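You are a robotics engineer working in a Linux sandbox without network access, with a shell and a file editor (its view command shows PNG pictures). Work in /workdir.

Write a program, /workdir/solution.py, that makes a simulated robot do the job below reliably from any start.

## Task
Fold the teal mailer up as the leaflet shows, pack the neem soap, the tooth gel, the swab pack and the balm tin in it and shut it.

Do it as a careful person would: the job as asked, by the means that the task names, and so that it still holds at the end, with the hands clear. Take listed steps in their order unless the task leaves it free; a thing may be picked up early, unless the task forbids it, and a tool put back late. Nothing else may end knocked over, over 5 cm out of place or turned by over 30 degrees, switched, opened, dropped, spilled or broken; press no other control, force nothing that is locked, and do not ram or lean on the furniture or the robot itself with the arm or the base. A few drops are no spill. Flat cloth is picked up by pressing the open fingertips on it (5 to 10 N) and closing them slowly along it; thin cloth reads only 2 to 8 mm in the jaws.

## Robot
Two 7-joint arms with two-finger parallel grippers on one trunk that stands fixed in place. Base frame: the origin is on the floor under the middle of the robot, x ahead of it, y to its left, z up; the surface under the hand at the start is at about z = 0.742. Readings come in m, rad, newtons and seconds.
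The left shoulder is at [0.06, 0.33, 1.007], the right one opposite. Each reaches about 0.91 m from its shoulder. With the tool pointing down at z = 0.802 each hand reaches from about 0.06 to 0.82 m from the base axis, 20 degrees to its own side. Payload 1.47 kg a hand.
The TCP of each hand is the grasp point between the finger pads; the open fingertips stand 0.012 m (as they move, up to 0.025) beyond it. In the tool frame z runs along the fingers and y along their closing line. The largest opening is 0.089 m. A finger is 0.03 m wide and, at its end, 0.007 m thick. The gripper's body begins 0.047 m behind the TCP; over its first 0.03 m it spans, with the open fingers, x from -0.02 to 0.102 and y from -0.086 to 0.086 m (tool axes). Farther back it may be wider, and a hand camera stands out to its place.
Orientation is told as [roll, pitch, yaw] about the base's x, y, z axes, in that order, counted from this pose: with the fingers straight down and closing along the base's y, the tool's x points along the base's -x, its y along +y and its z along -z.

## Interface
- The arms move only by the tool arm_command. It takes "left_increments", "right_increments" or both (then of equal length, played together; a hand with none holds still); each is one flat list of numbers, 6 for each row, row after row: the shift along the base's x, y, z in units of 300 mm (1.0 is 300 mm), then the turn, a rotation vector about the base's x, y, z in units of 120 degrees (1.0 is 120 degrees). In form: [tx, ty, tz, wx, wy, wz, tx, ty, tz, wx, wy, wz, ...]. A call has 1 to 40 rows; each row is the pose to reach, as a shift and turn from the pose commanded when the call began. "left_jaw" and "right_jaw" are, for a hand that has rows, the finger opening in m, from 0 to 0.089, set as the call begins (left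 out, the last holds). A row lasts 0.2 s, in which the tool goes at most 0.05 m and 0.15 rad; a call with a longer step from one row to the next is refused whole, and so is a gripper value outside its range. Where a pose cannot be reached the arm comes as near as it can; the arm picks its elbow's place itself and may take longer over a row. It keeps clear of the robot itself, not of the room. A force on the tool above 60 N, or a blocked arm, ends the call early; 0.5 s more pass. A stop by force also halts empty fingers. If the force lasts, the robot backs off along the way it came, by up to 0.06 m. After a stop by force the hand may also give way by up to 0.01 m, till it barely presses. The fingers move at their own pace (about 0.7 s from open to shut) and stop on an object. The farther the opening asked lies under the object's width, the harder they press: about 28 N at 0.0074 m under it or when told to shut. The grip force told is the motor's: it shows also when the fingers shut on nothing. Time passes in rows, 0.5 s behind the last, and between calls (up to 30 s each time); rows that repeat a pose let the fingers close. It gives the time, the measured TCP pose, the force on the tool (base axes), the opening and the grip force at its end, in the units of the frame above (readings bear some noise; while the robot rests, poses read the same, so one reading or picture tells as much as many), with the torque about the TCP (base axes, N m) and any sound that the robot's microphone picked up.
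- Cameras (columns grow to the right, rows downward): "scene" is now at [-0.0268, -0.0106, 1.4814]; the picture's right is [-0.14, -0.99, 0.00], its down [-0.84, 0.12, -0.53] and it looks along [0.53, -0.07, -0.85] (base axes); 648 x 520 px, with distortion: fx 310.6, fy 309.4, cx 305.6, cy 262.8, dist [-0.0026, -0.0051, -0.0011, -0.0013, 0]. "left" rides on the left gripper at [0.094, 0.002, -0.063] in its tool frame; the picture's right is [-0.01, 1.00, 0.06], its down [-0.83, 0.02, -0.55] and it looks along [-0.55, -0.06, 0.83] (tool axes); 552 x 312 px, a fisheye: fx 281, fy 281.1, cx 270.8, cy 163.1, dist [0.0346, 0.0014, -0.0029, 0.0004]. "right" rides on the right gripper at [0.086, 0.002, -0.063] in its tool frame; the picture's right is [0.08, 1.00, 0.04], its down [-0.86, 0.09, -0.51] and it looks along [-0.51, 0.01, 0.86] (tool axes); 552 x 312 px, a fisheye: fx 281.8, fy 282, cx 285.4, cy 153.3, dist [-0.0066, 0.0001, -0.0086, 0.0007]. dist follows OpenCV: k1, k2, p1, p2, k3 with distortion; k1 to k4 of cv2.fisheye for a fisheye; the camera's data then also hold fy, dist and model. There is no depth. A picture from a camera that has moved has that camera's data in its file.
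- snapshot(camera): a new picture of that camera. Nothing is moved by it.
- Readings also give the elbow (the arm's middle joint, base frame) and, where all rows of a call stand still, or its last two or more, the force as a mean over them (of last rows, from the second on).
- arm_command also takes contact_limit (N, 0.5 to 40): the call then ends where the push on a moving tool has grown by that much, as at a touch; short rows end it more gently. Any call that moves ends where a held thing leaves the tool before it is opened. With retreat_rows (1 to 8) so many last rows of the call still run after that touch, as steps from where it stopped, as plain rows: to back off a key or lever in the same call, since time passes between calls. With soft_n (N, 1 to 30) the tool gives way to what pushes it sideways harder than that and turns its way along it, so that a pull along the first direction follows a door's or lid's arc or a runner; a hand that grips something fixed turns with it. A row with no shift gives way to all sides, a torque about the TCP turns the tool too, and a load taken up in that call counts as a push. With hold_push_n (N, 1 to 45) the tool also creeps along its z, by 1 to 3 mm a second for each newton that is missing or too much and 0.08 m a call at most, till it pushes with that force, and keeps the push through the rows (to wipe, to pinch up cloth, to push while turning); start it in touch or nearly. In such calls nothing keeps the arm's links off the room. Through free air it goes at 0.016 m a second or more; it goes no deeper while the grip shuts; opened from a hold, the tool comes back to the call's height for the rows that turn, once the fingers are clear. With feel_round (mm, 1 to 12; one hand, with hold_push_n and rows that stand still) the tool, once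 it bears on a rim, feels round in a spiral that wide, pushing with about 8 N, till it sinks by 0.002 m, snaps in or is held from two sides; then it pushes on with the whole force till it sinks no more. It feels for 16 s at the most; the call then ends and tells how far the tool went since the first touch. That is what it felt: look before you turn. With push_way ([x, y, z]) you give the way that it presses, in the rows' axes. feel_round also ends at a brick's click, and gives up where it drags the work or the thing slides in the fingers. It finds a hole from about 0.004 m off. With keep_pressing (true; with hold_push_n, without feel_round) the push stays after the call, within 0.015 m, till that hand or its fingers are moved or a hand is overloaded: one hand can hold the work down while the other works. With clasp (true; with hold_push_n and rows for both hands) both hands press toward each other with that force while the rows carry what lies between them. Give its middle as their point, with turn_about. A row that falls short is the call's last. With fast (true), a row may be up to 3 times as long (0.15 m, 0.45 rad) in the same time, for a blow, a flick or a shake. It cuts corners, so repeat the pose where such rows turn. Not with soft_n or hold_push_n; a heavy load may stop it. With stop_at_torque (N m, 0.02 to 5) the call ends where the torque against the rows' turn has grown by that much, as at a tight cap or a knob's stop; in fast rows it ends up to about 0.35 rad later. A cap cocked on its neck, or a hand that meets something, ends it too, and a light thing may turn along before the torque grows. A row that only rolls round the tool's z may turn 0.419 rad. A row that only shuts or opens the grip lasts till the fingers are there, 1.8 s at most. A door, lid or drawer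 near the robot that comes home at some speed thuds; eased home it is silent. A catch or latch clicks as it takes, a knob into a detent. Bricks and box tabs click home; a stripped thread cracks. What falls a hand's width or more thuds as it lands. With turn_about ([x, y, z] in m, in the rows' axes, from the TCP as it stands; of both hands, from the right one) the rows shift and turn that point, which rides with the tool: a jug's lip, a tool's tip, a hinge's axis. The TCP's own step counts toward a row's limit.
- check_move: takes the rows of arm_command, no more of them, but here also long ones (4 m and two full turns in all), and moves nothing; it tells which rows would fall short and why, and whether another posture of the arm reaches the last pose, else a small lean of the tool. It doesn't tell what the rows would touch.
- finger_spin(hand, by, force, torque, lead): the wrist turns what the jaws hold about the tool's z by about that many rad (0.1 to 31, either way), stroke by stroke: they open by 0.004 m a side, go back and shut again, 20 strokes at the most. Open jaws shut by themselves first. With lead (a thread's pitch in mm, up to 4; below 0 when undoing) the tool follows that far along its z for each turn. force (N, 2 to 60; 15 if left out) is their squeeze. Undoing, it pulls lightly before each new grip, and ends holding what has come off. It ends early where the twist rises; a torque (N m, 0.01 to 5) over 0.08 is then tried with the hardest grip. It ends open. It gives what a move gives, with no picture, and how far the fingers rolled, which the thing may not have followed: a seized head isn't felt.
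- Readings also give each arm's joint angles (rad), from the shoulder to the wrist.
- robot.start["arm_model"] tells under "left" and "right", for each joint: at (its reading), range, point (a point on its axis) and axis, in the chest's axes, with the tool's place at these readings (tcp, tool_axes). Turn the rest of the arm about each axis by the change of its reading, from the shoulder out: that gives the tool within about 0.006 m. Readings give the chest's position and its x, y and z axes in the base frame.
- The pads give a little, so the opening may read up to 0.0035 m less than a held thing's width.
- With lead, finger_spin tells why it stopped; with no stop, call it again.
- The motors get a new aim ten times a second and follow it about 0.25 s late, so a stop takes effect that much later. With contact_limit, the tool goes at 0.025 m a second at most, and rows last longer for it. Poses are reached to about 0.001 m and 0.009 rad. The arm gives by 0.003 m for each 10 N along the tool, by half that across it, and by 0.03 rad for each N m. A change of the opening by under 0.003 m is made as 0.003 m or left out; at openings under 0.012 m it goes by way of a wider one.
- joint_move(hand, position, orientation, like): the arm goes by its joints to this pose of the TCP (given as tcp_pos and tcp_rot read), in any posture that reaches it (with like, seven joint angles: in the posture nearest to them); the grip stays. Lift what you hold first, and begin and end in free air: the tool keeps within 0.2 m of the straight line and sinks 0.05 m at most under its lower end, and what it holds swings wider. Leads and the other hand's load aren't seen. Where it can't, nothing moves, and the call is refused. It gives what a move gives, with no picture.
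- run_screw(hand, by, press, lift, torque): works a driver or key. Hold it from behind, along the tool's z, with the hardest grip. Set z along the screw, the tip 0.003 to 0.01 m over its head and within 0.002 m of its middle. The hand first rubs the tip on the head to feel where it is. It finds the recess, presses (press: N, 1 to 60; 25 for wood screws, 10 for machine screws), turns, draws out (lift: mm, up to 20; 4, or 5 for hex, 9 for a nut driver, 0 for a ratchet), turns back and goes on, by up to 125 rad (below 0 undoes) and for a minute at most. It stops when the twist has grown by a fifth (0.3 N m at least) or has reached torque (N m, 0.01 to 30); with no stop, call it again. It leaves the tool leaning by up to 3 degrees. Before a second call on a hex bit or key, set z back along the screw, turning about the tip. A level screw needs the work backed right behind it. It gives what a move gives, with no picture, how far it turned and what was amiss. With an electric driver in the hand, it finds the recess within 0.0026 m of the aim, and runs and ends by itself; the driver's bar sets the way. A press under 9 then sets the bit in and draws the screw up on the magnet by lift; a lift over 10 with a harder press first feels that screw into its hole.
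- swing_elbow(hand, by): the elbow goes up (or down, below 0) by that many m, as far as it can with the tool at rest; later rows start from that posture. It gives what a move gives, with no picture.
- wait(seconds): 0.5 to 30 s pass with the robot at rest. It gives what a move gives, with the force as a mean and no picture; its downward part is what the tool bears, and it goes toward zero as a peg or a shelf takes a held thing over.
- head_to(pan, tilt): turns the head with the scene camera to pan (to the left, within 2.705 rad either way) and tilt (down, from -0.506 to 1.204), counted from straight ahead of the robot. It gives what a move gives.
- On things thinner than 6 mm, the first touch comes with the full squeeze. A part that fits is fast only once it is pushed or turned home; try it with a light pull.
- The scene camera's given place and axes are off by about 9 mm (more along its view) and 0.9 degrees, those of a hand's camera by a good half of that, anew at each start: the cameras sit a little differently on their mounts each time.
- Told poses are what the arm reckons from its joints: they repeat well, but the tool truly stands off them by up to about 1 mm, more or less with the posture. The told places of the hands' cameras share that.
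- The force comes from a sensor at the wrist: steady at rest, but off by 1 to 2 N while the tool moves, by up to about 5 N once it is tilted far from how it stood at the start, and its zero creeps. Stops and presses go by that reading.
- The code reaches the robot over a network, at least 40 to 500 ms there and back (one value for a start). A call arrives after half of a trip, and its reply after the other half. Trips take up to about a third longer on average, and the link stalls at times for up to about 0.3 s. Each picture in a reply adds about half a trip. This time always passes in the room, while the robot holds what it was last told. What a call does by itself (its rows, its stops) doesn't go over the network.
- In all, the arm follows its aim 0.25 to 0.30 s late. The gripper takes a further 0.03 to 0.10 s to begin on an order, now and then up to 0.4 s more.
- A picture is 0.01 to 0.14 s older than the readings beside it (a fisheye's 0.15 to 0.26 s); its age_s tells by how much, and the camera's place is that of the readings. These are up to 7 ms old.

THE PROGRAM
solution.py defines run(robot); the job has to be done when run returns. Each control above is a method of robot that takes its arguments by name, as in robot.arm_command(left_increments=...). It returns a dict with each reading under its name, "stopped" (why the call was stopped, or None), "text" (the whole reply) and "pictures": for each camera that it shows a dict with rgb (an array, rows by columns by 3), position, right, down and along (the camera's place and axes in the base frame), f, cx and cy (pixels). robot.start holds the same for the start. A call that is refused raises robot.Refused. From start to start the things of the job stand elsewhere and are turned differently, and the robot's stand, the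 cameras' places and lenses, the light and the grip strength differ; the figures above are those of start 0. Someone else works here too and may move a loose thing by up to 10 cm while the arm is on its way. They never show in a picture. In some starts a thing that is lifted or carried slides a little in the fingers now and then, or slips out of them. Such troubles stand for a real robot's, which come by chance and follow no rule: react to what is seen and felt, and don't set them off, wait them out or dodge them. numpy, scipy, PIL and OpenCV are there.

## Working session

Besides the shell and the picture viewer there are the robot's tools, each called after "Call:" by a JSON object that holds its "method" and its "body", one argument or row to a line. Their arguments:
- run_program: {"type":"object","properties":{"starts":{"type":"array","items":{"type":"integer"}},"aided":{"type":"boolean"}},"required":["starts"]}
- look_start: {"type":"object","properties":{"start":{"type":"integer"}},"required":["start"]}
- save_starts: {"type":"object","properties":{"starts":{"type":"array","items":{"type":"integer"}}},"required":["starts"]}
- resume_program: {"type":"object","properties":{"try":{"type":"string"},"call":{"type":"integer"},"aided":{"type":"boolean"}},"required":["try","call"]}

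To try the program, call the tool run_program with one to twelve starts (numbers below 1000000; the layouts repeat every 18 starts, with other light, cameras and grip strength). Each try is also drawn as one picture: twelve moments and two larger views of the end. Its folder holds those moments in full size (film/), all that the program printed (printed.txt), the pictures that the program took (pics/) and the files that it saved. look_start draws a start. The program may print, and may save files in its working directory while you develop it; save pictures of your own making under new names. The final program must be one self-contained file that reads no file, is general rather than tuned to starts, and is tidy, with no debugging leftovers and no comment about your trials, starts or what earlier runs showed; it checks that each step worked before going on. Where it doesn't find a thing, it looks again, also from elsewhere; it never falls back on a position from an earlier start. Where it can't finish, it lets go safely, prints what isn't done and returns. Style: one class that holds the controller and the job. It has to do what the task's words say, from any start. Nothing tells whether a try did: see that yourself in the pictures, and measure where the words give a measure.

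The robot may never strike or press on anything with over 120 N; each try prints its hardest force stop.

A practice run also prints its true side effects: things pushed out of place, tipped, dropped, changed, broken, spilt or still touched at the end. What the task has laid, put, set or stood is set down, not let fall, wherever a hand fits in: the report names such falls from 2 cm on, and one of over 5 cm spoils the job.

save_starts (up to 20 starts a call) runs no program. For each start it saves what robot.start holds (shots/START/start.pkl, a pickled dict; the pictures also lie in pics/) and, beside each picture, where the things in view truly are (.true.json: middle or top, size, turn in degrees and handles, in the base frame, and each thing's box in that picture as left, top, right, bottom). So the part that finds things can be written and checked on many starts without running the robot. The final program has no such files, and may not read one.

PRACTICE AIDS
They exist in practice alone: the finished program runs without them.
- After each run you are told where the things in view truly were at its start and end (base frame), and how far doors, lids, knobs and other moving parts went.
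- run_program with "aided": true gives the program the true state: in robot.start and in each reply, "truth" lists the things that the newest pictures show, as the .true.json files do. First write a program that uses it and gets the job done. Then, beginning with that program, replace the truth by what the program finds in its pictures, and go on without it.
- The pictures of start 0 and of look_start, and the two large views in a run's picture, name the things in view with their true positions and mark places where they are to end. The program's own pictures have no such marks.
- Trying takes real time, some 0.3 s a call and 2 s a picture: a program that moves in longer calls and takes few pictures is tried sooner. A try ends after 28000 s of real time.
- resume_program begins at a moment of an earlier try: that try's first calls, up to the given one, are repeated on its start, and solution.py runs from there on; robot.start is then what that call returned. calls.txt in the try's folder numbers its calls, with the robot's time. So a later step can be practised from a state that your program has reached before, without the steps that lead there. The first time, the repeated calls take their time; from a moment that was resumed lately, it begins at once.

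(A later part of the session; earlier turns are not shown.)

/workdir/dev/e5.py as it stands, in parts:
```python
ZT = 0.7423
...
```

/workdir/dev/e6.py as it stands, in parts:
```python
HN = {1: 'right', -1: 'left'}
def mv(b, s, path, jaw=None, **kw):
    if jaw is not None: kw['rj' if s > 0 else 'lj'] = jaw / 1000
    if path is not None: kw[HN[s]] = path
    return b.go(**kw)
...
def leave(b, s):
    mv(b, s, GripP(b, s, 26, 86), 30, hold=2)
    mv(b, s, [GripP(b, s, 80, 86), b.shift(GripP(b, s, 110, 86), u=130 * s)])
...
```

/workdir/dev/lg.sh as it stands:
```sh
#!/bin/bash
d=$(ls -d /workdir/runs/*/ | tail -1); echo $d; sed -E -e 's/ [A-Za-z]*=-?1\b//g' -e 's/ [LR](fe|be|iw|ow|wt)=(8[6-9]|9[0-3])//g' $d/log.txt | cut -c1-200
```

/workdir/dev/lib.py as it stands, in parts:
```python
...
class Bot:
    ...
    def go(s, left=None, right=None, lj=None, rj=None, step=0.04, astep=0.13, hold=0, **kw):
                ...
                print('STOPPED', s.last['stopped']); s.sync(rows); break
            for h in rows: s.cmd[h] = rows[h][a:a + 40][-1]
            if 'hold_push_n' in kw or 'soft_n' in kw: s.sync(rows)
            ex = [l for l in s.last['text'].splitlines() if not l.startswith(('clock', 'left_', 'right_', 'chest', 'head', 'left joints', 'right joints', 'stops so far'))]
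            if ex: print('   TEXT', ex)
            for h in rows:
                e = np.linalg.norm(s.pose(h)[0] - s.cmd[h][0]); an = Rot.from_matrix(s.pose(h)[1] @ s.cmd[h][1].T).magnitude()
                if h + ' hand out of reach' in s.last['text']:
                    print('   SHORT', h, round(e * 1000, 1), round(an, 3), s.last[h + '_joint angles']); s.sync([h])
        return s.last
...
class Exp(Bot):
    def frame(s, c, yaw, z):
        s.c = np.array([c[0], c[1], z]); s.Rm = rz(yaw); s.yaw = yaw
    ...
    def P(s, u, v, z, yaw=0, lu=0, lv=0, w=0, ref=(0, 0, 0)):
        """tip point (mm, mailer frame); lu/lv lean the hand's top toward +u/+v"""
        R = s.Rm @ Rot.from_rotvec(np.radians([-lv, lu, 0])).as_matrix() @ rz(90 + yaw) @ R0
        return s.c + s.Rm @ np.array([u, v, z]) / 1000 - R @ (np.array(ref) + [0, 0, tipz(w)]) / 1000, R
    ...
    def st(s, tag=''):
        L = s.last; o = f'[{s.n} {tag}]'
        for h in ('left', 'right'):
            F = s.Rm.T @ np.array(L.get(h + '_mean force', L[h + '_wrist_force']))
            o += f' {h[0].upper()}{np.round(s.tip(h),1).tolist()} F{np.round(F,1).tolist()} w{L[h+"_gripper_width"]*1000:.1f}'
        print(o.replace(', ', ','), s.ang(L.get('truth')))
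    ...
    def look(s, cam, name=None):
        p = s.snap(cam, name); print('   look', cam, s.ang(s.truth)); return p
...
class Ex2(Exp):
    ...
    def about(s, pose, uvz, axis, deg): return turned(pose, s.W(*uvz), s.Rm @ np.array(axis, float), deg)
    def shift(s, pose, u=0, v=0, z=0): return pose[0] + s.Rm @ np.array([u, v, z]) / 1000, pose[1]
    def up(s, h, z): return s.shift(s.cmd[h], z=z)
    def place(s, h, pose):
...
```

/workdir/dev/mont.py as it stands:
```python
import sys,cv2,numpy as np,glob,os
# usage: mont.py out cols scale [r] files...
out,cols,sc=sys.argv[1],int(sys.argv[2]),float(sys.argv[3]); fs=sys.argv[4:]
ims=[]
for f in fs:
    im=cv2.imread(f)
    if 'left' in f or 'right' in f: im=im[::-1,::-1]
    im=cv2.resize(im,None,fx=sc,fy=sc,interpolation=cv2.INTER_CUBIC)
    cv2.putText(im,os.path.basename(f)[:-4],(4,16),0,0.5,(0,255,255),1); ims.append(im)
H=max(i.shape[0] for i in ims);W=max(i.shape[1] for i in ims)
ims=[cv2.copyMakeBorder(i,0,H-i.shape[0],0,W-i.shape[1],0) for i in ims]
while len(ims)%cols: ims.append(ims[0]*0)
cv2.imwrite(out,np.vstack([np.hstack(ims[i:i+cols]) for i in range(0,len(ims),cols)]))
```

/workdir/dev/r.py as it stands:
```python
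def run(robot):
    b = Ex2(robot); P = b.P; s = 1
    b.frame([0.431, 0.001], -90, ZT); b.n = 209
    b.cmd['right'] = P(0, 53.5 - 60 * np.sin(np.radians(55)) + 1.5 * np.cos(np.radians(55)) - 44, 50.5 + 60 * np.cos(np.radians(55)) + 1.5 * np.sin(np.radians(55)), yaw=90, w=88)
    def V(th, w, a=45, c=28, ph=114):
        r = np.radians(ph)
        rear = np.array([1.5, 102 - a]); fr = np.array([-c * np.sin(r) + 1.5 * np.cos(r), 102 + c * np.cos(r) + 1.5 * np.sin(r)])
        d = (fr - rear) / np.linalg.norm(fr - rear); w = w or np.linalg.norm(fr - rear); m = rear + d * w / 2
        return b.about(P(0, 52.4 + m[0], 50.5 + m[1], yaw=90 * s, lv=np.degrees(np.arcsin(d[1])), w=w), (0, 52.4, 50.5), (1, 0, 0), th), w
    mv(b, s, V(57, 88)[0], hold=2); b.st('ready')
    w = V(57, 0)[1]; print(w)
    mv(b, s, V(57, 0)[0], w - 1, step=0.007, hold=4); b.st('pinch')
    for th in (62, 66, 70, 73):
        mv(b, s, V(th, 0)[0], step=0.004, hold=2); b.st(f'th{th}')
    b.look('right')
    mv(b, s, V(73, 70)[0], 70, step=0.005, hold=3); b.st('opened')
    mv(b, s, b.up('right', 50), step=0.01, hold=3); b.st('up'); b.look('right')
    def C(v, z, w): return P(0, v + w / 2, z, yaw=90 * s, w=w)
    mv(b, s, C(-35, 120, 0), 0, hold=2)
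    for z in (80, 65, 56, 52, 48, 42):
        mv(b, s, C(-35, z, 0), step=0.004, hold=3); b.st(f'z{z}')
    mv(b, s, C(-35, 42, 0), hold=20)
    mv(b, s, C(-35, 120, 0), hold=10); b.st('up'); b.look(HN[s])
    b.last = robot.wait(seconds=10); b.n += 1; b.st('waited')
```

```bash
cd /workdir/dev; ./lg.sh; python3 mont.py ../tmp/m.png 3 0.9 ../runs/034_start0/pics/*right.png
```

```text
/workdir/runs/034_start0/
[210 ready] L[-106.9,-1.7,38.3] F[-3.0,0.7,9.8] w62.8 R[-0.7,-38.5,80.4] F[-0.7,1.4,3.1] w88.4 M[1, -1, 2] y0 t0 FW=89 LID=52 Lwg=89 Rwg=89 TUCK=57
44.614128138590296
STOPPED stopped in row 5 (right hand): the held thing left the tool; the comma
[212 pinch] L[-105.9,-1.0,40.7] F[-0.8,0.3,5.2] w61.9 R[-1.0,-18.0,80.5] F[-0.1,-3.4,3.4] w44.5 M[4, 8, 2] y1 t0 BW=90 FW=90 LID=61 Lwg=89 Rwg=89 TUCK=93
[213 th62] L[-105.7,-1.0,40.9] F[-0.5,0.5,5.6] w61.9 R[0.1,-19.6,73.9] F[0.3,-3.4,3.1] w43.9 M[4, 10, 2] y1 t0 BW=90 FW=90 LID=66 Lwg=89 Rwg=89 TUCK=90
[214 th66] L[-105.6,-1.0,41.0] F[-0.2,0.2,5.9] w61.9 R[-0.1,-20.9,69.2] F[0.3,-3.1,2.1] w43.9 M[4, 10, 2] y1 t0 BW=90 FW=90 LID=69 Lwg=89 Rwg=89 TUCK=89
[215 th70] L[-105.6,-0.8,41.1] F[-0.1,0.6,6.1] w61.9 R[0.0,-21.9,64.2] F[0.5,-2.8,1.9] w43.6 M[5, 13, 2] y2 t0 BW=90 FW=90 LID=73 Lwg=89 Rwg=89 TUCK=85
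   NEAR right [ 0.7   0.14  0.11  2.4  -0.72  0.43  3.01]
[216 th73] L[-105.5,-0.7,41.2] F[0.0,0.8,6.1] w61.9 R[-0.2,-22.0,60.7] F[0.8,-3.3,2.6] w43.9 M[5, 13, 2] y2 t0 BW=90 FW=90 LID=75 Lwg=89 Rwg=89 TUCK=84
   look right M[5, 13, 2] y2 t0 BW=90 FW=90 LID=75 Lwg=89 Rwg=89 TUCK=84
   NEAR right [ 0.85  0.15 -0.02  2.42 -0.75  0.4   3.07]
[218 opened] L[-105.7,-2.0,37.4] F[-0.8,0.3,0.4] w59.2 R[0.4,-33.3,56.0] F[0.5,0.2,2.7] w70.4 M[8, 12, 2] y0 t0 BW=92 FW=90 LID=73 Lwg=89 Rwg=89 TUCK=52
   NEAR right [ 0.84  0.02  0.01  2.42 -0.59  0.52  2.92]
[219 up] L[-105.9,-2.0,37.4] F[-0.3,0.3,0.3] w59.2 R[-0.2,-33.3,104.8] F[0.4,-0.7,0.2] w69.7 M[8, 0, 2] y0 t0 BW=91 FW=90 LID=43 Lwg=89 Rwg=89 TUCK=52
   look right M[8, 0, 2] y0 t0 BW=91 FW=90 LID=43 Lwg=89 Rwg=89 TUCK=52
[222 z80] L[-105.9,-2.0,37.4] F[-0.2,0.4,0.3] w59.2 R[-0.5,-35.3,79.8] F[0.6,-1.9,3.4] w3.2 M[8, 14, 2] y0 t0 BW=91 FW=90 LID=82 Lwg=89 Rwg=89 TUCK=-82
[223 z65] L[-105.9,-2.1,37.4] F[-0.2,0.4,0.3] w59.2 R[-0.6,-34.3,66.6] F[0.4,-2.6,6.3] w3.2 M[8, 16, 2] y0 t0 BW=91 FW=90 LID=89 Lwg=89 Rwg=89 TUCK=-89
[224 z56] L[-105.9,-2.1,37.4] F[-0.2,0.3,0.3] w59.2 R[-0.8,-33.6,58.1] F[0.5,-1.0,7.0] w3.2 M[8, 16, 2] y0 t0 BW=91 FW=90 LID=89 Lwg=89 Rwg=89 TUCK=-89
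[225 z52] L[-105.9,-2.1,37.4] F[-0.2,0.3,0.3] w59.2 R[-1.0,-33.5,53.8] F[0.3,-0.7,6.3] w2.9 M[8, 17, 2] y0 t0 BW=91 FW=90 LID=89 Lwg=89 Rwg=89 TUCK=-89
[226 z48] L[-105.9,-2.1,37.5] F[-0.2,0.3,0.3] w59.2 R[-1.1,-33.3,51.4] F[1.6,-1.9,9.8] w2.9 M[8, 17, 2] y0 t0 BW=91 FW=90 LID=89 Lwg=89 Rwg=89 TUCK=-90
[227 z42] L[-105.8,-2.2,37.5] F[-0.2,0.3,0.3] w59.2 R[-1.2,-32.9,51.1] F[4.1,-4.0,19.3] w2.9 M[8, 17, 2] y0 t0 BW=91 FW=90 LID=90 Lwg=89 Rwg=89 TUCK=-90
[229 up] L[-105.8,-2.0,37.4] F[-0.3,0.3,0.2] w59.2 R[0.4,-34.4,119.4] F[0.6,-0.9,0.9] w2.9 M[10, -10, 2] y0 t0 BW=91 FW=90 LID=48 Lwg=89 Rwg=89 TUCK=-48
   look right M[10, -10, 2] y0 t0 BW=91 FW=90 LID=48 Lwg=89 Rwg=89 TUCK=-48
[231 waited] L[-105.9,-2.0,37.4] F[-0.3,0.3,0.1] w59.2 R[0.3,-34.4,119.3] F[0.4,-0.7,0.7] w2.9 M[10, -10, 2] y0 t0 BW=91 FW=90 LID=48 Lwg=89 Rwg=89 TUCK=-48
```

View /workdir/tmp/m.png

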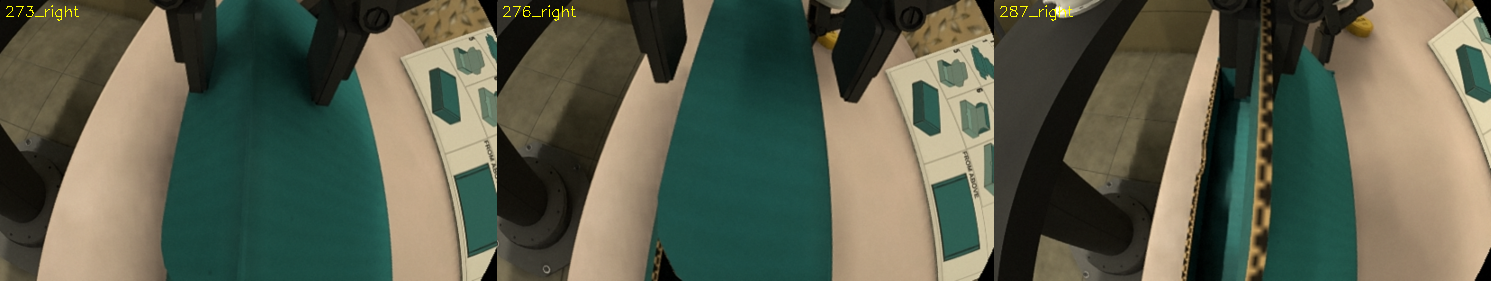

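```bash
cd /workdir/dev; python3 - <<'E'
s=open('r.py').read()
s=s.replace("    mv(b, s, V(57, 88)[0], hold=2); b.st('ready')\n","""    def B(z, g=0, u=0): return P(u, 55 + g, z, yaw=180, lv=25, w=60, ref=(-15, 0, 0))
    mv(b, -1, [b.shift(b.cmd['left'], u=-15), b.shift(b.cmd['left'], u=-60, z=80)])
    b.place('left', B(110, 40, -190))
    mv(b, -1, [B(60, 40, -150), B(30, 30), B(25, 0)], step=0.02, hold=2); b.st('stop')
    mv(b, s, V(57, 88)[0], hold=2); b.st('ready')
""")
s=s.replace("mv(b, s, C(-35, 120, 0), 0, hold=2)","mv(b, s, b.up('right', 40)); mv(b, s, C(-35, 150, 0), 0, hold=2)")
open('r.py','w').write(s)
E
./mk.sh lib.py kin.py arm.py e5.py e6.py e7.py r.py
```

```text
(no output)
```

Call:
{"method": "resume_program", "body": {
  "try": "033_start0",
  "call": 209,
  "aided": true
}}

```text
start 0: the program ran to its end; ended at 598 s after 26 calls; force stops 0; side effects: parcel flap is still touched; picture: runs/035_start0/film.png
truly, at the start (base frame, m): teal mailer middle [0.463, 0.013, 0.744], turned -100.0 degrees; neem soap middle [0.455, -0.401, 0.753], turned 117.0 degrees; teal mailer inside top [0.467, 0.012, 0.745], turned -100.0 degrees; tooth gel middle [0.404, 0.303, 0.753], turned -53.0 degrees; swab pack middle [0.54, -0.229, 0.751], turned -70.0 degrees; balm tin middle [0.566, 0.267, 0.752], turned 33.0 degrees; teal mailer right wall top middle [0.438, -0.136, 0.744], turned to 0.0 degrees (shut 90.0, open 0.0); teal mailer right inner wall middle [0.434, -0.163, 0.744], turned to 0.0 degrees (shut 90.0, open 0.0); teal mailer right outer wall middle [0.443, -0.109, 0.744], turned to 0.0 degrees (shut 90.0, open 0.0); teal mailer right back ear middle [0.518, -0.116, 0.744], turned to 0.0 degrees (shut 90.0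, open 0.0); teal mailer right front ear middle [0.369, -0.091, 0.744], turned to -0.0 degrees (shut 90.0, open 0.0); teal mailer left front ear middle [0.408, 0.141, 0.744], turned to -0.0 degrees (shut 90.0, open 0.0); teal mailer left inner wall middle [0.493, 0.188, 0.744], turned to 0.0 degrees (shut 90.0, open 0.0); teal mailer left wall top middle [0.488, 0.161, 0.744], turned to 0.0 degrees (shut 90.0, open 0.0); teal mailer left outer wall middle [0.483, 0.134, 0.744], turned to 0.0 degrees (shut 90.0, open 0.0); teal mailer right lid wing middle [0.597, -0.116, 0.744], turned to 0.0 degrees (shut 90.0, open 0.0)
truly, at the end (base frame, m): teal mailer middle [0.423, -0.004, 0.744], turned -90.0 degrees; neem soap middle [0.455, -0.401, 0.753], turned 117.0 degrees; teal mailer inside top [0.427, -0.004, 0.746], turned -90.0 degrees; tooth gel middle [0.404, 0.303, 0.753], turned -53.0 degrees; swab pack middle [0.54, -0.229, 0.751], turned -70.0 degrees; balm tin middle [0.566, 0.267, 0.752], turned 33.0 degrees; teal mailer tuck flap middle [0.395, -0.004, 0.877], turned to -51.6 degrees (shut 90.0, open 0.0); teal mailer back wall middle [0.475, -0.003, 0.769], turned to 90.9 degrees (shut 90.0, open 0.0); teal mailer lid middle [0.435, -0.003, 0.825], turned to 50.8 degrees (shut 90.0, open 0.0); teal mailer left lid wing middle [0.423, 0.084, 0.811], turned to 88.8 degrees (shut 90.0, open 0.0); teal mailer left inner wall middle [0.423, 0.088, 0.769], turned to 91.7 degrees (shut 90.0, open 0.0); teal mailer front wall middle [0.371, -0.004, 0.768], turned to 89.4 degrees (shut 90.0, open 0.0); teal mailer right lid wing middle [0.423, -0.091, 0.812], turned to 88.8 degrees (shut 90.0, open 0.0); teal mailer left wall top middle [0.423, 0.092, 0.793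], turned to 87.5 degrees (shut 90.0, open 0.0); teal mailer left outer wall middle [0.423, 0.095, 0.769], turned to 89.4 degrees (shut 90.0, open 0.0); teal mailer right inner wall middle [0.424, -0.095, 0.769], turned to 86.9 degrees (shut 90.0, open 0.0)
truly, parts that move: teal mailer right wall top turns from 90 (shut) to 0 (open) degrees: 0 at the start, 0 to 92.4 on the way, 92.2 at the end; teal mailer right inner wall turns from 90 (shut) to 0 (open) degrees: 0 at the start, 0 to 86.9 on the way, 86.9 at the end; teal mailer right outer wall turns from 90 (shut) to 0 (open) degrees: 0 at the start, 0 to 89.4 on the way, 89.4 at the end; teal mailer right back ear turns from 90 (shut) to 0 (open) degrees: 0 at the start, 0 to 0 on the way, 0 at the end; teal mailer right front ear turns from 90 (shut) to 0 (open) degrees: -0 at the start, -0 to 89.4 on the way, 89.4 at the end; teal mailer left front ear turns from 90 (shut) to 0 (open) degrees: -0 at the start, -0 to -0 on the way, -0 at the end; teal mailer left inner wall turns from 90 (shut) to 0 (open) degrees: 0 at the start, 0 to 91.7 on the way, 91.7 at the end; teal mailer left wall top turns from 90 (shut) to 0 (open) degrees: 0 at the start, 0 to 87.6 on the way, 87.5 at the end
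```

```bash
cd /workdir/dev; ./lg.sh; python3 mont.py ../tmp/m.png 3 0.9 ../runs/035_start0/pics/*right.png
```

```text
/workdir/runs/035_start0/
STOPPED stopped in row 3 (left hand): the held thing left the tool; the comman
[213 stop] L[-0.3,68.4,18.7] F[-0.2,0.2,0.1] w59.2 R[-0.3,-38.7,87.4] F[0.1,0.2,0.6] w88.0 M[1, -26, 2] y0 t0 FW=89 LID=29 Lwg=89 Rwg=89 TUCK=57
[214 ready] L[-0.3,68.4,18.7] F[-0.1,0.4,0.1] w59.2 R[-0.5,-39.2,80.1] F[0.0,-0.4,1.7] w87.7 M[1, -27, 2] y0 t0 FW=89 LID=31 Lwg=89 Rwg=89 TUCK=60
44.614128138590296
[215 pinch] L[-0.3,68.4,18.7] F[-0.2,0.4,0.1] w59.2 R[-1.4,-16.3,84.1] F[0.4,0.8,4.7] w45.5 M[1, -49, 6] y0 t4 FW=89 LID=9 Lwg=89 Rwg=89 TUCK=90
[216 th62] L[-0.2,68.3,18.7] F[-0.1,0.4,0.1] w59.2 R[-1.7,-16.9,80.8] F[1.9,0.1,8.2] w45.5 M[1, -48, 10] y0 t9 FW=89 LID=19 Lwg=89 Rwg=89 TUCK=90
[217 th66] L[-0.2,68.3,18.7] F[-0.2,0.4,0.0] w59.2 R[-2.2,-19.0,77.9] F[1.2,-0.5,10.6] w46.1 M[1, -48, 10] y0 t9 FW=89 LID=24 Lwg=89 Rwg=89 TUCK=91
   NEAR right [ 0.68  0.12  0.14  2.38 -0.61  0.47  2.91]
[218 th70] L[-0.2,68.2,18.8] F[-0.2,0.5,0.0] w59.2 R[-2.3,-19.4,74.0] F[2.8,-0.7,12.8] w46.4 M[1, -48, 11] y0 t10 FW=89 LID=30 Lwg=89 Rwg=89 TUCK=93
   NEAR right [ 0.7   0.12  0.12  2.4  -0.74  0.44  3.04]
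[219 th73] L[-0.2,68.2,18.8] F[-0.2,0.5,0.0] w59.2 R[-2.2,-20.1,71.3] F[3.5,-0.8,15.0] w46.8 M[0, -47, 12] y0 t12 FW=89 LID=35 Lwg=89 Rwg=89 TUCK=93
   look right M[0, -47, 12] y0 t12 BW=91 FW=89 LID=35 Lwg=89 Rwg=89 TUCK=93
   NEAR right [ 0.72  0.13  0.11  2.41 -0.78  0.44  3.1 ]
[221 opened] L[-0.2,68.2,18.8] F[-0.2,0.5,0.0] w59.2 R[-2.0,-32.2,64.8] F[3.1,-2.7,14.0] w68.8 M[0, -47, 14] y0 t14 BW=86 FW=88 LID=52 Lwg=89 Rwg=89 TUCK=79
   NEAR right [ 0.71  0.02  0.15  2.41 -0.59  0.54  2.92]
[222 up] L[-0.2,68.4,18.7] F[-0.3,0.4,0.0] w59.2 R[-0.7,-35.0,107.0] F[0.7,-0.6,0.5] w69.7 M[2, -36, 2] y0 t0 BW=90 FW=89 LID=25 Lwg=89 Rwg=89 TUCK=57
   look right M[2, -36, 2] y0 t0 BW=90 FW=89 LID=25 Lwg=89 Rwg=89 TUCK=57
[226 z80] L[-1.6,72.3,19.4] F[-0.5,6.6,-0.9] w59.6 R[-2.8,-39.5,83.3] F[0.4,-9.2,5.6] w2.9 M[0, 2, 8] y0 t7 BW=90 FW=89 LID=92 Lwg=89 Rwg=89 TUCK=-85
[227 z65] L[-1.9,74.0,20.7] F[-0.6,9.2,-0.2] w59.6 R[-3.2,-41.6,68.1] F[1.1,-13.4,8.0] w3.2 M[-1, 7, 2] y0 t0 BW=92 FW=89 LID=92 Lwg=89 Rwg=89 TUCK=-95
[228 z56] L[-1.9,74.0,20.7] F[-0.6,9.4,-0.5] w59.6 R[-3.4,-41.1,66.2] F[4.7,-16.6,21.0] w3.2 M[-1, 7, 2] y0 t0 BW=92 FW=89 LID=92 Lwg=89 Rwg=89 TUCK=-96
[229 z52] L[-1.9,74.0,20.7] F[-0.6,9.5,-0.5] w59.6 R[-4.5,-41.7,62.3] F[3.7,-17.1,20.8] w3.2 M[-1, 7, 2] y0 t0 BW=92 FW=89 LID=92 Lwg=89 Rwg=89 TUCK=-95
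[230 z48] L[-1.9,74.0,20.7] F[-0.6,9.6,-0.6] w59.6 R[-4.8,-42.1,58.2] F[2.4,-17.8,20.9] w3.2 M[-1, 7, 2] y0 t0 BW=92 FW=89 LID=92 Lwg=89 Rwg=89 TUCK=-95
[231 z42] L[-1.9,74.1,20.7] F[-0.5,9.6,-0.6] w59.6 R[-5.7,-42.5,52.3] F[1.0,-17.4,20.9] w3.2 M[-1, 7, 2] y0 t0 BW=92 FW=89 LID=92 Lwg=89 Rwg=89 TUCK=-94
[233 up] L[-0.1,68.2,18.7] F[-0.3,0.5,0.0] w59.2 R[-0.7,-35.3,121.3] F[0.2,-0.8,0.4] w2.9 M[5, -8, 2] y0 t0 BW=91 FW=89 LID=51 Lwg=89 Rwg=89 TUCK=-52
   look right M[5, -8, 2] y0 t0 BW=91 FW=89 LID=51 Lwg=89 Rwg=89 TUCK=-52
[235 waited] L[-0.1,68.2,18.7] F[-0.3,0.5,-0.0] w59.2 R[-0.7,-35.3,121.2] F[0.1,-0.7,0.3] w2.9 M[5, -8, 2] y0 t0 BW=91 FW=89 LID=51 Lwg=89 Rwg=89 TUCK=-52
```

View /workdir/tmp/m.png

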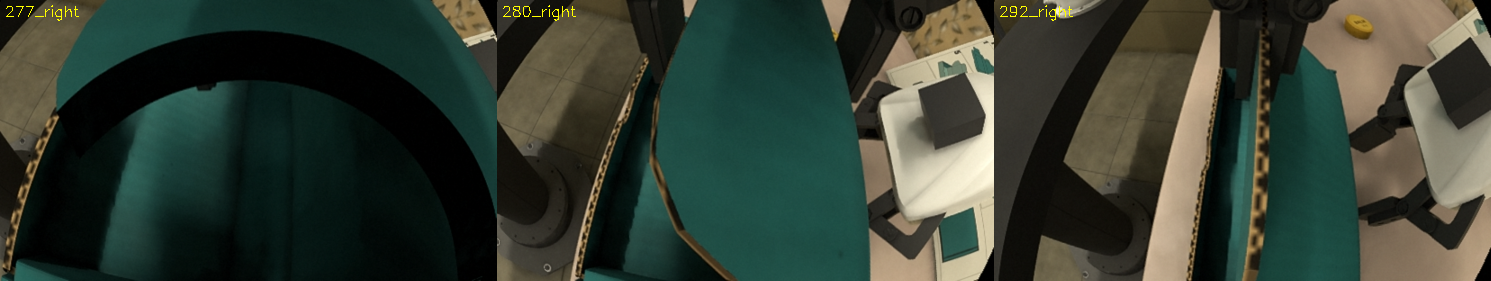

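```bash
cd /workdir/dev; python3 - <<'E'
s=open('e7.py').read()
s=s[:s.index('def pin')]+'''def off(b):
    m = [t for t in b.last['truth'] if t['name'] == 'teal mailer']
    if m and np.linalg.norm(np.array(m[0]['centre']) - b.c) > 0.012: raise SystemExit
def stop(b, s):
    def B(z, g=0, u=0): return b.P(u, 54.5 + g, z, yaw=180, lv=25, w=60, ref=(-15, 0, 0))
    b.place(HN[s], B(110, 50, 200 * s))
    mv(b, s, [B(50, 50, 170 * s), B(30, 40), B(25, 0)], 60, step=0.02, hold=2); b.st('stop')
def lower(b, s):
    def K(th, r=100.5): return b.P(0, 50 - r * np.sin(np.radians(th)), 50.5 + r * np.cos(np.radians(th)), w=40)
    mv(b, s, b.shift(b.cmd[HN[s]], u=40 * s, z=130)); b.place(HN[s], b.shift(K(0), z=80, u=150 * s))
    mv(b, s, [b.shift(K(0), z=60), b.shift(K(0), z=25)], 40)
    mv(b, s, K(0), step=0.005, hold=2); b.st('on top')
    for th in (15, 30, 45, 60, 75):
        mv(b, s, [K(th - 10), K(th - 5), K(th)], hold=2); b.st(f'lid{th}'); off(b)
    mv(b, s, K(78), hold=15)
    mv(b, s, [K(t) for t in range(70, 29, -10)] + [K(30, 130)], hold=2); b.st('free'); off(b)
def tuck(b, s):
    P = b.P
    def V(th, w, a=45, c=28, ph=116):
        r = np.radians(ph)
        rear = np.array([1.5, 102 - a]); fr = np.array([-c * np.sin(r) + 1.5 * np.cos(r), 102 + c * np.cos(r) + 1.5 * np.sin(r)])
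        d = (fr - rear) / np.linalg.norm(fr - rear); w = w or np.linalg.norm(fr - rear); m = rear + d * w / 2
        return b.about(P(0, 52.4 + m[0], 50.5 + m[1], yaw=-90 * s, lv=np.degrees(np.arcsin(d[1])), w=w), (0, 52.4, 50.5), (1, 0, 0), th), w
    mv(b, s, b.shift(V(50, 88)[0], z=75), 88)
    mv(b, s, V(50, 88)[0], step=0.015, hold=2); b.st('ready'); off(b)
    w = V(57, 0)[1]
    mv(b, s, V(54, 0)[0], w - 1, step=0.007, hold=4); b.st('pinch'); off(b)
    for th in (60, 65, 70, 73):
        mv(b, s, V(th, 0)[0], step=0.004, hold=2); b.st(f'th{th}'); off(b)
    b.look(HN[s])
    mv(b, s, V(73, 70)[0], 70, step=0.005, hold=3); b.st('opened')
    mv(b, s, b.up(HN[s], 90), step=0.01, hold=3); b.st('up'); b.look(HN[s]); off(b)
def home(b, s):
    def C(z): return b.P(0, -35, z, yaw=-90 * s)
    mv(b, s, C(160), 0, hold=2)
    for z in (80, 65, 56, 52, 48, 42):
        mv(b, s, C(z), step=0.004, hold=3); b.st(f'z{z}')
    mv(b, s, C(42), hold=20)
    mv(b, s, C(120), hold=10); b.st('up'); b.look(HN[s])
    b.last = b.r.wait(seconds=10); b.n += 1; b.st('waited')
'''
open('e7.py','w').write(s)
E
cat > r.py <<'E'
def run(robot):
    b = Ex2(robot); P = b.P
    b.frame([0.431, 0.001], -90, ZT); b.n = 195
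    try:
        mv(b, -1, b.shift(b.cmd['left'], u=-70, z=40))
        stop(b, -1); leave(b, 1); lower(b, 1); tuck(b, 1); home(b, 1)
    except SystemExit: pass
E
./mk.sh lib.py kin.py arm.py e5.py e6.py e7.py r.py
```

```text
(no output)
```

Call:
{"method": "resume_program", "body": {
  "try": "032_start0",
  "call": 195,
  "aided": true
}}

```text
start 0: the program ran to its end; ended at 550 s after 27 calls; force stops 0; side effects: parcel front is still touched; parcel flap is still touched; picture: runs/036_start0/film.png
truly, at the start (base frame, m): teal mailer middle [0.463, 0.013, 0.744], turned -100.0 degrees; neem soap middle [0.455, -0.401, 0.753], turned 117.0 degrees; teal mailer inside top [0.467, 0.012, 0.745], turned -100.0 degrees; tooth gel middle [0.404, 0.303, 0.753], turned -53.0 degrees; swab pack middle [0.54, -0.229, 0.751], turned -70.0 degrees; balm tin middle [0.566, 0.267, 0.752], turned 33.0 degrees; teal mailer right wall top middle [0.438, -0.136, 0.744], turned to 0.0 degrees (shut 90.0, open 0.0); teal mailer right inner wall middle [0.434, -0.163, 0.744], turned to 0.0 degrees (shut 90.0, open 0.0); teal mailer right outer wall middle [0.443, -0.109, 0.744], turned to 0.0 degrees (shut 90.0, open 0.0); teal mailer right back ear middle [0.518, -0.116, 0.744], turned to 0.0 degrees (shut 90.0, open 0.0); teal mailer right front ear middle [0.369, -0.091, 0.744], turned to -0.0 degrees (shut 90.0, open 0.0); teal mailer left front ear middle [0.408, 0.141, 0.744], turned to -0.0 degrees (shut 90.0, open 0.0); teal mailer left inner wall middle [0.493, 0.188, 0.744], turned to 0.0 degrees (shut 90.0, open 0.0); teal mailer left wall top middle [0.488, 0.161, 0.744], turned to 0.0 degrees (shut 90.0, open 0.0); teal mailer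 left outer wall middle [0.483, 0.134, 0.744], turned to 0.0 degrees (shut 90.0, open 0.0); teal mailer right lid wing middle [0.597, -0.116, 0.744], turned to 0.0 degrees (shut 90.0, open 0.0)
truly, at the end (base frame, m): teal mailer middle [0.409, -0.001, 0.831], turned -89.0 degrees; neem soap middle [0.455, -0.401, 0.753], turned 117.0 degrees; teal mailer inside top [0.412, -0.001, 0.833], turned -89.0 degrees; tooth gel middle [0.404, 0.303, 0.753], turned -53.0 degrees; swab pack middle [0.54, -0.229, 0.751], turned -70.0 degrees; balm tin middle [0.566, 0.267, 0.752], turned 33.0 degrees; teal mailer front wall middle [0.355, -0.002, 0.853], turned to 89.1 degrees (shut 90.0, open 0.0); teal mailer lid middle [0.459, 0.001, 0.934], turned to -1.0 degrees (shut 90.0, open 0.0); teal mailer back wall middle [0.46, 0.0, 0.858], turned to 89.0 degrees (shut 90.0, open 0.0); teal mailer left wall top middle [0.405, 0.095, 0.88], turned to 87.5 degrees (shut 90.0, open 0.0); teal mailer tuck flap middle [0.44, 0.001, 0.994], turned to 63.5 degrees (shut 90.0, open 0.0); teal mailer left inner wall middle [0.406, 0.091, 0.856], turned to 91.6 degrees (shut 90.0, open 0.0); teal mailer right wall top middle [0.408, -0.096, 0.881], turned to 92.3 degrees (shut 90.0, open 0.0); teal mailer left lid wing middle [0.44, 0.088, 0.934], turned to 88.8 degrees (shut 90.0, open 0.0); teal mailer left front ear middle [0.375, 0.094, 0.853], turned to 89.4 degrees (shut 90.0, open 0.0); teal mailer right inner wall middle [0.409, -0.092, 0.857], turned to 86.9 degrees (shut 90.0, open 0.0)
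truly, parts that move: teal mailer right wall top turns from 90 (shut) to 0 (open) degrees: 0 at the start, 0 to 92.4 on the way, 92.3 at the end; teal mailer right inner wall turns from 90 (shut) to 0 (open) degrees: 0 at the start, 0 to 86.9 on the way, 86.9 at the end; teal mailer right outer wall turns from 90 (shut) to 0 (open) degrees: 0 at the start, 0 to 89.4 on the way, 89.4 at the end; teal mailer right back ear turns from 90 (shut) to 0 (open) degrees: 0 at the start, 0 to 0 on the way, 0 at the end; teal mailer right front ear turns from 90 (shut) to 0 (open) degrees: -0 at the start, -0 to 89.4 on the way, 89.4 at the end; teal mailer left front ear turns from 90 (shut) to 0 (open) degrees: -0 at the start, -0 to 89.4 on the way, 89.4 at the end; teal mailer left inner wall turns from 90 (shut) to 0 (open) degrees: 0 at the start, 0 to 91.6 on the way, 91.6 at the end; teal mailer left wall top turns from 90 (shut) to 0 (open) degrees: 0 at the start, 0 to 87.6 on the way, 87.5 at the end
```

```bash
cd /workdir/dev; ./lg.sh
```

```text
/workdir/runs/036_start0/
[198 stop] L[-0.0,67.8,18.2] F[-0.0,0.3,0.2] w59.2 R[29.7,-53.8,25.1] F[0.1,-1.0,5.1] w2.9 M[1, 0, 5] y0 t3 BW=89 FW=89 Lwg=89 Rwg=89
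   TEXT ['right hand out of reach, approached as far as the arm can: row 3 (row 3: the arm would meet the other arm; short by 0.004 m and 0.0 rad)']
   SHORT right 58.3 0.004 [0.536, 0.131, 0.07, 1.836, -0.01, 1.18, -2.532]
   TEXT ['right hand out of reach, approached as far as the arm can: row 2 (row 2: the arm would meet the other arm; short by 0.004 m and 0.0 rad)']
   SHORT right 72.5 0.004 [0.539, 0.14, 0.072, 1.838, -0.012, 1.169, -2.525]
[204 on top] L[0.1,67.9,18.1] F[-0.4,0.2,0.4] w59.2 R[38.6,49.7,212.4] F[-0.0,-0.3,0.3] w40.0 M[1, -1, 2] y0 t0 BW=89 Lwg=89 Rwg=89 TUCK=57
   TEXT ['right hand out of reach, approached as far as the arm can: row 1 (row 1: the arm would meet the other arm; short by 0.037 m and 0.0 rad)']
   SHORT right 79.8 0.004 [0.539, 0.14, 0.072, 1.838, -0.012, 1.169, -2.525]
[205 lid15] L[0.1,68.0,18.1] F[-0.4,0.2,0.5] w59.2 R[38.8,49.8,212.4] F[0.1,-0.4,0.5] w40.0 M[1, -1, 2] y0 t0 BW=89 Lwg=89 Rwg=89 TUCK=57
   TEXT ['right hand out of reach, approached as far as the arm can: row 1 (row 1: the arm would meet the other arm; short by 0.017 m and 0.0 rad)']
   SHORT right 86.6 0.004 [0.546, 0.143, 0.079, 1.861, -0.014, 1.143, -2.512]
[206 lid30] L[0.1,67.9,18.1] F[-0.3,0.2,0.4] w59.2 R[33.6,45.6,202.9] F[0.3,-0.2,0.2] w40.0 M[1, -1, 2] y0 t0 BW=89 Lwg=89 Rwg=89 TUCK=57
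   TEXT ['right hand out of reach, approached as far as the arm can: row 1 (row 1: the arm would meet the other arm; short by 0.031 m and 0.0 rad)']
   SHORT right 110.4 0.004 [0.546, 0.143, 0.079, 1.861, -0.014, 1.143, -2.512]
[207 lid45] L[0.1,67.9,18.1] F[-0.2,0.1,0.4] w59.2 R[33.7,45.6,202.8] F[0.3,-0.2,0.2] w40.0 M[1, -1, 2] y0 t0 BW=89 Lwg=89 Rwg=89 TUCK=57
   TEXT ['right hand out of reach, approached as far as the arm can: row 1 (row 1: the arm would meet the other arm; short by 0.04 m and 0.0 rad)']
   SHORT right 135.6 0.004 [0.546, 0.143, 0.079, 1.861, -0.014, 1.143, -2.512]
[208 lid60] L[0.1,67.9,18.1] F[-0.3,0.3,0.5] w59.2 R[33.7,45.6,202.8] F[0.4,-0.2,0.3] w40.0 M[1, -1, 2] y0 t0 BW=89 Lwg=89 Rwg=89 TUCK=57
   TEXT ['right hand out of reach, approached as far as the arm can: row 1 (row 1: the arm would meet the other arm; short by 0.036 m and 0.0 rad)']
   SHORT right 160.3 0.004 [0.546, 0.143, 0.079, 1.861, -0.014, 1.143, -2.512]
[209 lid75] L[0.1,68.0,18.1] F[-0.3,0.2,0.4] w59.2 R[33.7,45.6,202.8] F[0.4,-0.1,0.3] w40.0 M[1, -1, 2] y0 t0 BW=89 Lwg=89 Rwg=89 TUCK=57
   TEXT ['right hand out of reach, approached as far as the arm can: row 1 (row 1: the arm would meet the other arm; short by 0.033 m and 0.0 rad)']
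   SHORT right 165.0 0.004 [0.546, 0.143, 0.079, 1.861, -0.014, 1.143, -2.512]
   TEXT ['right hand out of reach, approached as far as the arm can: row 1 (row 1: the arm would meet the other arm; short by 0.038 m and 0.0 rad)']
   SHORT right 79.9 0.004 [0.546, 0.143, 0.079, 1.861, -0.014, 1.143, -2.512]
[211 free] L[0.1,68.0,18.1] F[-0.3,0.1,0.4] w59.2 R[33.7,45.6,202.8] F[0.5,-0.2,0.3] w40.0 M[1, -1, 2] y0 t0 BW=89 Lwg=89 Rwg=89 TUCK=57
[213 ready] L[-0.1,68.2,18.1] F[-0.4,1.2,0.2] w59.2 R[-1.4,-34.7,89.8] F[-0.7,-1.3,3.2] w88.0 M[1, -1, 6] y0 t4 BW=90 FW=89 Lwg=89 Rwg=89 TUCK=127
[214 pinch] L[0.0,68.2,18.3] F[-0.1,1.8,-0.0] w59.2 R[-1.1,-15.0,84.5] F[-0.4,-1.3,2.6] w42.8 M[1, -1, 7] y0 t5 BW=90 FW=89 LID=2 Lwg=89 Rwg=89 TUCK=123
[215 th60] L[0.0,67.8,18.2] F[-0.1,2.2,-0.1] w59.2 R[-1.3,-18.2,76.9] F[0.1,-2.1,1.9] w42.8 M[1, -2, 7] y0 t5 BW=90 FW=89 Lwg=89 Rwg=89 TUCK=116
[216 th65] L[0.1,67.7,18.2] F[-0.2,1.3,0.1] w59.2 R[-0.9,-20.3,70.7] F[-0.3,-1.5,2.0] w43.2 M[1, -2, 7] y0 t5 BW=90 FW=89 Lwg=89 Rwg=89 TUCK=109
[217 th70] L[0.1,67.7,18.2] F[-0.2,0.5,0.2] w59.2 R[-0.5,-20.8,64.4] F[0.6,-0.7,1.8] w43.2 M[1, -2, 6] y0 t5 BW=90 FW=89 Lwg=89 TUCK=101
[218 th73] L[0.1,67.7,18.2] F[-0.3,0.4,0.2] w59.2 R[-1.3,-22.7,61.0] F[0.3,-0.8,2.2] w43.2 M[1, -2, 4] y0 t3 BW=90 FW=89 Lwg=89 TUCK=97
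   look right M[1, -2, 4] y0 t3 BW=90 FW=89 Lwg=89 TUCK=97
[220 opened] L[0.1,67.7,18.2] F[-0.3,0.4,0.2] w59.2 R[-1.0,-34.6,55.3] F[0.5,0.1,1.4] w70.0 M[1, -18, 11] y0 t10 BW=89 FW=89 Lwg=89 TUCK=68
[221 up] L[0.1,67.8,18.2] F[-0.3,0.4,0.1] w59.2 R[-1.1,-34.4,145.0] F[0.4,-0.7,-0.2] w70.0 M[2, -22, 90] y1 t2 BW=89 FW=89 Lwg=89 Rwg=89 TUCK=64
   look right M[2, -22, 89] y1 t2 BW=89 FW=89 Lwg=89 TUCK=64
```

```bash
cd /workdir/dev; sed -i "s/s.last\[h + '_joint angles'\]); s.sync(\[h\])/s.last[h + '_joint angles']); s.sync([h]); raise SystemExit/" lib.py; grep -c SystemExit lib.py
cat > r.py <<'E'
def run(robot):
    b = Ex2(robot); P = b.P
    b.frame([0.431, 0.001], -90, ZT); b.n = 195
    try:
        mv(b, -1, b.shift(b.cmd['left'], u=-70, z=40))
        leave(b, 1); lower(b, 1); mv(b, 1, P(120, -40, 190, yaw=-90)); stop(b, -1); tuck(b, 1); home(b, 1)
    except SystemExit: pass
E
./mk.sh lib.py kin.py arm.py e5.py e6.py e7.py r.py
```

```text
1
```

Call:
{"method": "resume_program", "body": {
  "try": "032_start0",
  "call": 195,
  "aided": true
}}

```text
start 0: the program ran to its end; ended at 600 s after 40 calls; force stops 0; side effects: none; picture: runs/037_start0/film.png
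truly, at the start (base frame, m): teal mailer middle [0.463, 0.013, 0.744], turned -100.0 degrees; neem soap middle [0.455, -0.401, 0.753], turned 117.0 degrees; teal mailer inside top [0.467, 0.012, 0.745], turned -100.0 degrees; tooth gel middle [0.404, 0.303, 0.753], turned -53.0 degrees; swab pack middle [0.54, -0.229, 0.751], turned -70.0 degrees; balm tin middle [0.566, 0.267, 0.752], turned 33.0 degrees; teal mailer right wall top middle [0.438, -0.136, 0.744], turned to 0.0 degrees (shut 90.0, open 0.0); teal mailer right inner wall middle [0.434, -0.163, 0.744], turned to 0.0 degrees (shut 90.0, open 0.0); teal mailer right outer wall middle [0.443, -0.109, 0.744], turned to 0.0 degrees (shut 90.0, open 0.0); teal mailer right back ear middle [0.518, -0.116, 0.744], turned to 0.0 degrees (shut 90.0, open 0.0); teal mailer right front ear middle [0.369, -0.091, 0.744], turned to -0.0 degrees (shut 90.0, open 0.0); teal mailer left front ear middle [0.408, 0.141, 0.744], turned to -0.0 degrees (shut 90.0, open 0.0); teal mailer left inner wall middle [0.493, 0.188, 0.744], turned to 0.0 degrees (shut 90.0, open 0.0); teal mailer left wall top middle [0.488, 0.161, 0.744], turned to 0.0 degrees (shut 90.0, open 0.0); teal mailer left outer wall middle [0.483, 0.134, 0.744], turned to 0.0 degrees (shut 90.0, open 0.0); teal mailer right lid wing middle [0.597, -0.116, 0.744], turned to 0.0 degrees (shut 90.0, open 0.0)
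truly, at the end (base frame, m): teal mailer middle [0.431, 0.001, 0.744], turned -90.0 degrees; neem soap middle [0.455, -0.401, 0.753], turned 117.0 degrees; teal mailer inside top [0.435, 0.001, 0.745], turned -90.0 degrees; tooth gel middle [0.404, 0.303, 0.753], turned -53.0 degrees; swab pack middle [0.54, -0.229, 0.751], turned -70.0 degrees; balm tin middle [0.566, 0.267, 0.752], turned 33.0 degrees; teal mailer back wall middle [0.483, 0.001, 0.769], turned to 91.1 degrees (shut 90.0, open 0.0); teal mailer lid middle [0.432, 0.001, 0.791], turned to 91.5 degrees (shut 90.0, open 0.0); teal mailer left lid wing middle [0.432, 0.088, 0.773], turned to 88.8 degrees (shut 90.0, open 0.0); teal mailer right lid wing middle [0.432, -0.087, 0.773], turned to 88.8 degrees (shut 90.0, open 0.0); teal mailer front wall middle [0.379, 0.001, 0.768], turned to 89.4 degrees (shut 90.0, open 0.0); teal mailer tuck flap middle [0.382, 0.0, 0.767], turned to 87.9 degrees (shut 90.0, open 0.0); teal mailer left inner wall middle [0.431, 0.092, 0.769], turned to 91.6 degrees (shut 90.0, open 0.0); teal mailer right inner wall middle [0.431, -0.091, 0.769], turned to 86.8 degrees (shut 90.0, open 0.0); teal mailer left wall top middle [0.431, 0.096, 0.793], turned to 87.6 degrees (shut 90.0, open 0.0); teal mailer left outer wall middle [0.431, 0.099, 0.769], turned to 89.4 degrees (shut 90.0, open 0.0)
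truly, parts that move: teal mailer right wall top turns from 90 (shut) to 0 (open) degrees: 0 at the start, 0 to 92.4 on the way, 92.3 at the end; teal mailer right inner wall turns from 90 (shut) to 0 (open) degrees: 0 at the start, 0 to 86.8 on the way, 86.8 at the end; teal mailer right outer wall turns from 90 (shut) to 0 (open) degrees: 0 at the start, 0 to 89.4 on the way, 89.4 at the end; teal mailer right back ear turns from 90 (shut) to 0 (open) degrees: 0 at the start, 0 to 0 on the way, 0 at the end; teal mailer right front ear turns from 90 (shut) to 0 (open) degrees: -0 at the start, -0 to 89.4 on the way, 89.4 at the end; teal mailer left front ear turns from 90 (shut) to 0 (open) degrees: -0 at the start, -0 to 89.4 on the way, 89.4 at the end; teal mailer left inner wall turns from 90 (shut) to 0 (open) degrees: 0 at the start, 0 to 91.6 on the way, 91.6 at the end; teal mailer left wall top turns from 90 (shut) to 0 (open) degrees: 0 at the start, 0 to 87.6 on the way, 87.6 at the end
```

```bash
cd /workdir/dev; ./lg.sh
```

```text
/workdir/runs/037_start0/
[202 on top] L[-205.4,28.0,143.7] F[-0.2,0.2,0.0] w62.5 R[-0.2,50.6,155.9] F[-0.1,-1.3,6.2] w40.0 M[1, -1, 2] y0 t0 BW=90 FW=89 LID=2 Lwg=89 Rwg=89 TUCK=78
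[203 lid15] L[-205.4,28.0,143.7] F[-0.3,0.3,0.0] w62.5 R[-0.1,25.3,150.3] F[-0.3,0.4,3.6] w40.0 M[1, -1, 2] y0 t0 BW=92 FW=89 LID=14 Lwg=89 Rwg=89 TUCK=74
[204 lid30] L[-205.4,28.0,143.7] F[-0.3,0.3,0.0] w62.5 R[0.4,0.7,140.3] F[-0.3,0.2,3.7] w40.0 M[1, -1, 2] y0 t0 BW=92 FW=89 LID=28 Lwg=89 Rwg=89 TUCK=61
[205 lid45] L[-205.4,28.0,143.7] F[-0.3,0.2,0.0] w62.5 R[0.2,-20.8,123.4] F[-0.3,-0.1,3.0] w40.0 M[1, -1, 2] y0 t0 BW=92 FW=89 LID=44 Lwg=89 Rwg=89 TUCK=59
[206 lid60] L[-205.4,28.0,143.7] F[-0.3,0.2,0.0] w62.5 R[0.8,-36.9,101.5] F[-0.6,-0.1,2.1] w40.0 M[1, -1, 2] y0 t0 BW=92 FW=89 LID=59 Lwg=89 Rwg=89 TUCK=57
[207 lid75] L[-205.4,28.0,143.7] F[-0.2,0.2,0.1] w62.5 R[0.1,-47.0,76.5] F[0.6,-0.1,1.8] w40.0 M[1, -1, 2] y0 t0 BW=92 FW=89 LID=74 Lwg=89 Rwg=89 TUCK=57
[209 free] L[-205.5,28.1,143.7] F[-0.3,0.4,0.2] w62.5 R[-0.2,-14.3,162.5] F[0.3,-0.5,0.6] w40.0 M[1, -1, 2] y0 t0 BW=92 FW=89 LID=45 Lwg=89 Rwg=89 TUCK=57
[212 stop] L[-0.3,67.6,18.0] F[-0.3,0.3,0.2] w59.2 R[119.9,-39.8,190.2] F[0.1,-0.4,0.3] w40.0 M[1, -1, 2] y0 t0 BW=92 LID=45 Lwg=89 Rwg=89
[214 ready] L[-0.3,67.7,18.1] F[-0.3,0.5,0.3] w59.2 R[-0.0,-33.7,89.7] F[0.0,-0.1,0.5] w88.0 M[1, -1, 2] y0 t0 BW=92 FW=89 LID=46 Lwg=89 Rwg=89 TUCK=57
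STOPPED stopped in row 5 (right hand): the held thing left the tool; the comma
[216 pinch] L[-0.9,71.2,18.8] F[0.0,3.6,-1.1] w59.2 R[-0.6,-15.2,84.9] F[0.1,-4.1,3.9] w42.5 M[0, 2, 7] y0 t6 BW=91 FW=89 LID=62 Lwg=89 Rwg=89 TUCK=101
[217 th60] L[-0.9,71.1,19.2] F[-0.2,3.3,-0.2] w59.2 R[-0.4,-19.2,77.1] F[-0.1,-5.0,3.4] w42.5 M[0, 2, 5] y0 t3 BW=90 FW=90 LID=66 Lwg=89 Rwg=89 TUCK=101
[218 th65] L[-0.8,71.1,19.4] F[-0.2,3.4,0.0] w59.2 R[-0.2,-21.3,70.4] F[0.7,-4.7,2.5] w41.9 M[0, 2, 5] y0 t3 BW=90 FW=90 LID=70 Lwg=89 Rwg=89 TUCK=102
[219 th70] L[-1.0,71.4,19.5] F[-0.3,3.7,0.3] w59.2 R[-0.1,-22.4,64.0] F[-0.2,-5.1,2.1] w41.9 M[0, 3, 4] y0 t2 BW=90 FW=90 LID=74 Lwg=89 Rwg=89 TUCK=103
[220 th73] L[-1.1,71.6,19.6] F[-0.4,4.0,0.4] w59.2 R[-0.6,-23.7,59.9] F[-0.1,-5.2,2.4] w41.9 M[0, 4, 2] y0 t0 BW=90 FW=90 LID=74 Lwg=89 Rwg=89 TUCK=103
   look right M[0, 4, 2] y0 t0 BW=90 FW=90 LID=74 Lwg=89 Rwg=89 TUCK=103
[222 opened] L[-0.8,69.9,18.7] F[-0.4,0.2,0.2] w59.2 R[0.6,-33.4,54.8] F[0.5,-0.5,0.3] w69.7 M[0, 0, 2] y0 t0 BW=90 FW=89 LID=74 Lwg=89 Rwg=89 TUCK=100
[223 up] L[-0.8,69.9,18.7] F[-0.4,0.2,0.2] w59.2 R[0.5,-33.9,144.5] F[0.4,-0.5,0.2] w69.7 M[0, 0, 2] y0 t0 BW=90 LID=74 Lwg=89 Rwg=89 TUCK=100
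   look right M[0, 0, 2] y0 t0 BW=90 LID=74 Lwg=89 Rwg=89 TUCK=100
[226 z80] L[-0.8,69.9,18.7] F[-0.5,0.2,0.1] w59.2 R[0.5,-34.8,79.0] F[-0.0,-0.5,0.2] w0.0 M[0, 0, 2] y0 t0 BW=90 FW=89 LID=74 Lwg=89 Rwg=89 TUCK=100
[227 z65] L[-0.8,69.9,18.7] F[-0.5,0.2,0.1] w59.2 R[0.1,-34.7,64.7] F[-0.0,-0.6,2.4] w0.0 M[0, 0, 2] y0 t0 BW=90 FW=89 LID=82 Lwg=89 Rwg=89 TUCK=96
[228 z56] L[-0.8,69.9,18.7] F[-0.5,0.2,0.1] w59.2 R[0.1,-34.9,55.8] F[0.4,-0.5,1.2] w0.0 M[0, 0, 2] y0 t0 BW=90 FW=89 LID=87 Lwg=89 Rwg=89 TUCK=92
[229 z52] L[-0.8,69.9,18.7] F[-0.5,0.2,0.1] w59.2 R[0.8,-34.4,51.6] F[-0.1,-0.4,2.1] w0.0 M[0, 0, 2] y0 t0 BW=90 FW=89 LID=90 Lwg=89 Rwg=89 TUCK=90
[230 z48] L[-0.8,69.8,18.7] F[-0.5,0.2,0.1] w59.2 R[0.1,-34.5,48.6] F[0.3,-0.7,3.0] w0.0 M[0, 0, 2] y0 t0 BW=91 FW=89 LID=92 Lwg=89 Rwg=89 TUCK=88
[231 z42] L[-0.8,69.7,18.8] F[-0.5,0.2,0.1] w59.2 R[-0.7,-34.0,47.9] F[2.7,-4.0,14.1] w0.0 M[0, 0, 2] y0 t0 BW=91 FW=89 LID=92 Lwg=89 Rwg=89 TUCK=88
[233 up] L[-0.7,69.8,18.7] F[-0.3,0.3,0.0] w59.2 R[0.9,-34.8,118.7] F[0.2,-0.6,0.2] w0.0 M[0, 0, 2] y0 t0 BW=91 FW=89 LID=92 Lwg=89 Rwg=89 TUCK=88
   look right M[0, 0, 2] y0 t0 BW=91 FW=89 LID=92 Lwg=89 Rwg=89 TUCK=88
[235 waited] L[-0.7,69.8,18.7] F[-0.3,0.3,0.0] w59.2 R[0.9,-34.8,118.7] F[0.0,-0.5,0.2] w0.0 M[0, 0, 2] y0 t0 BW=91 FW=89 LID=92 Lwg=89 Rwg=89 TUCK=88
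```

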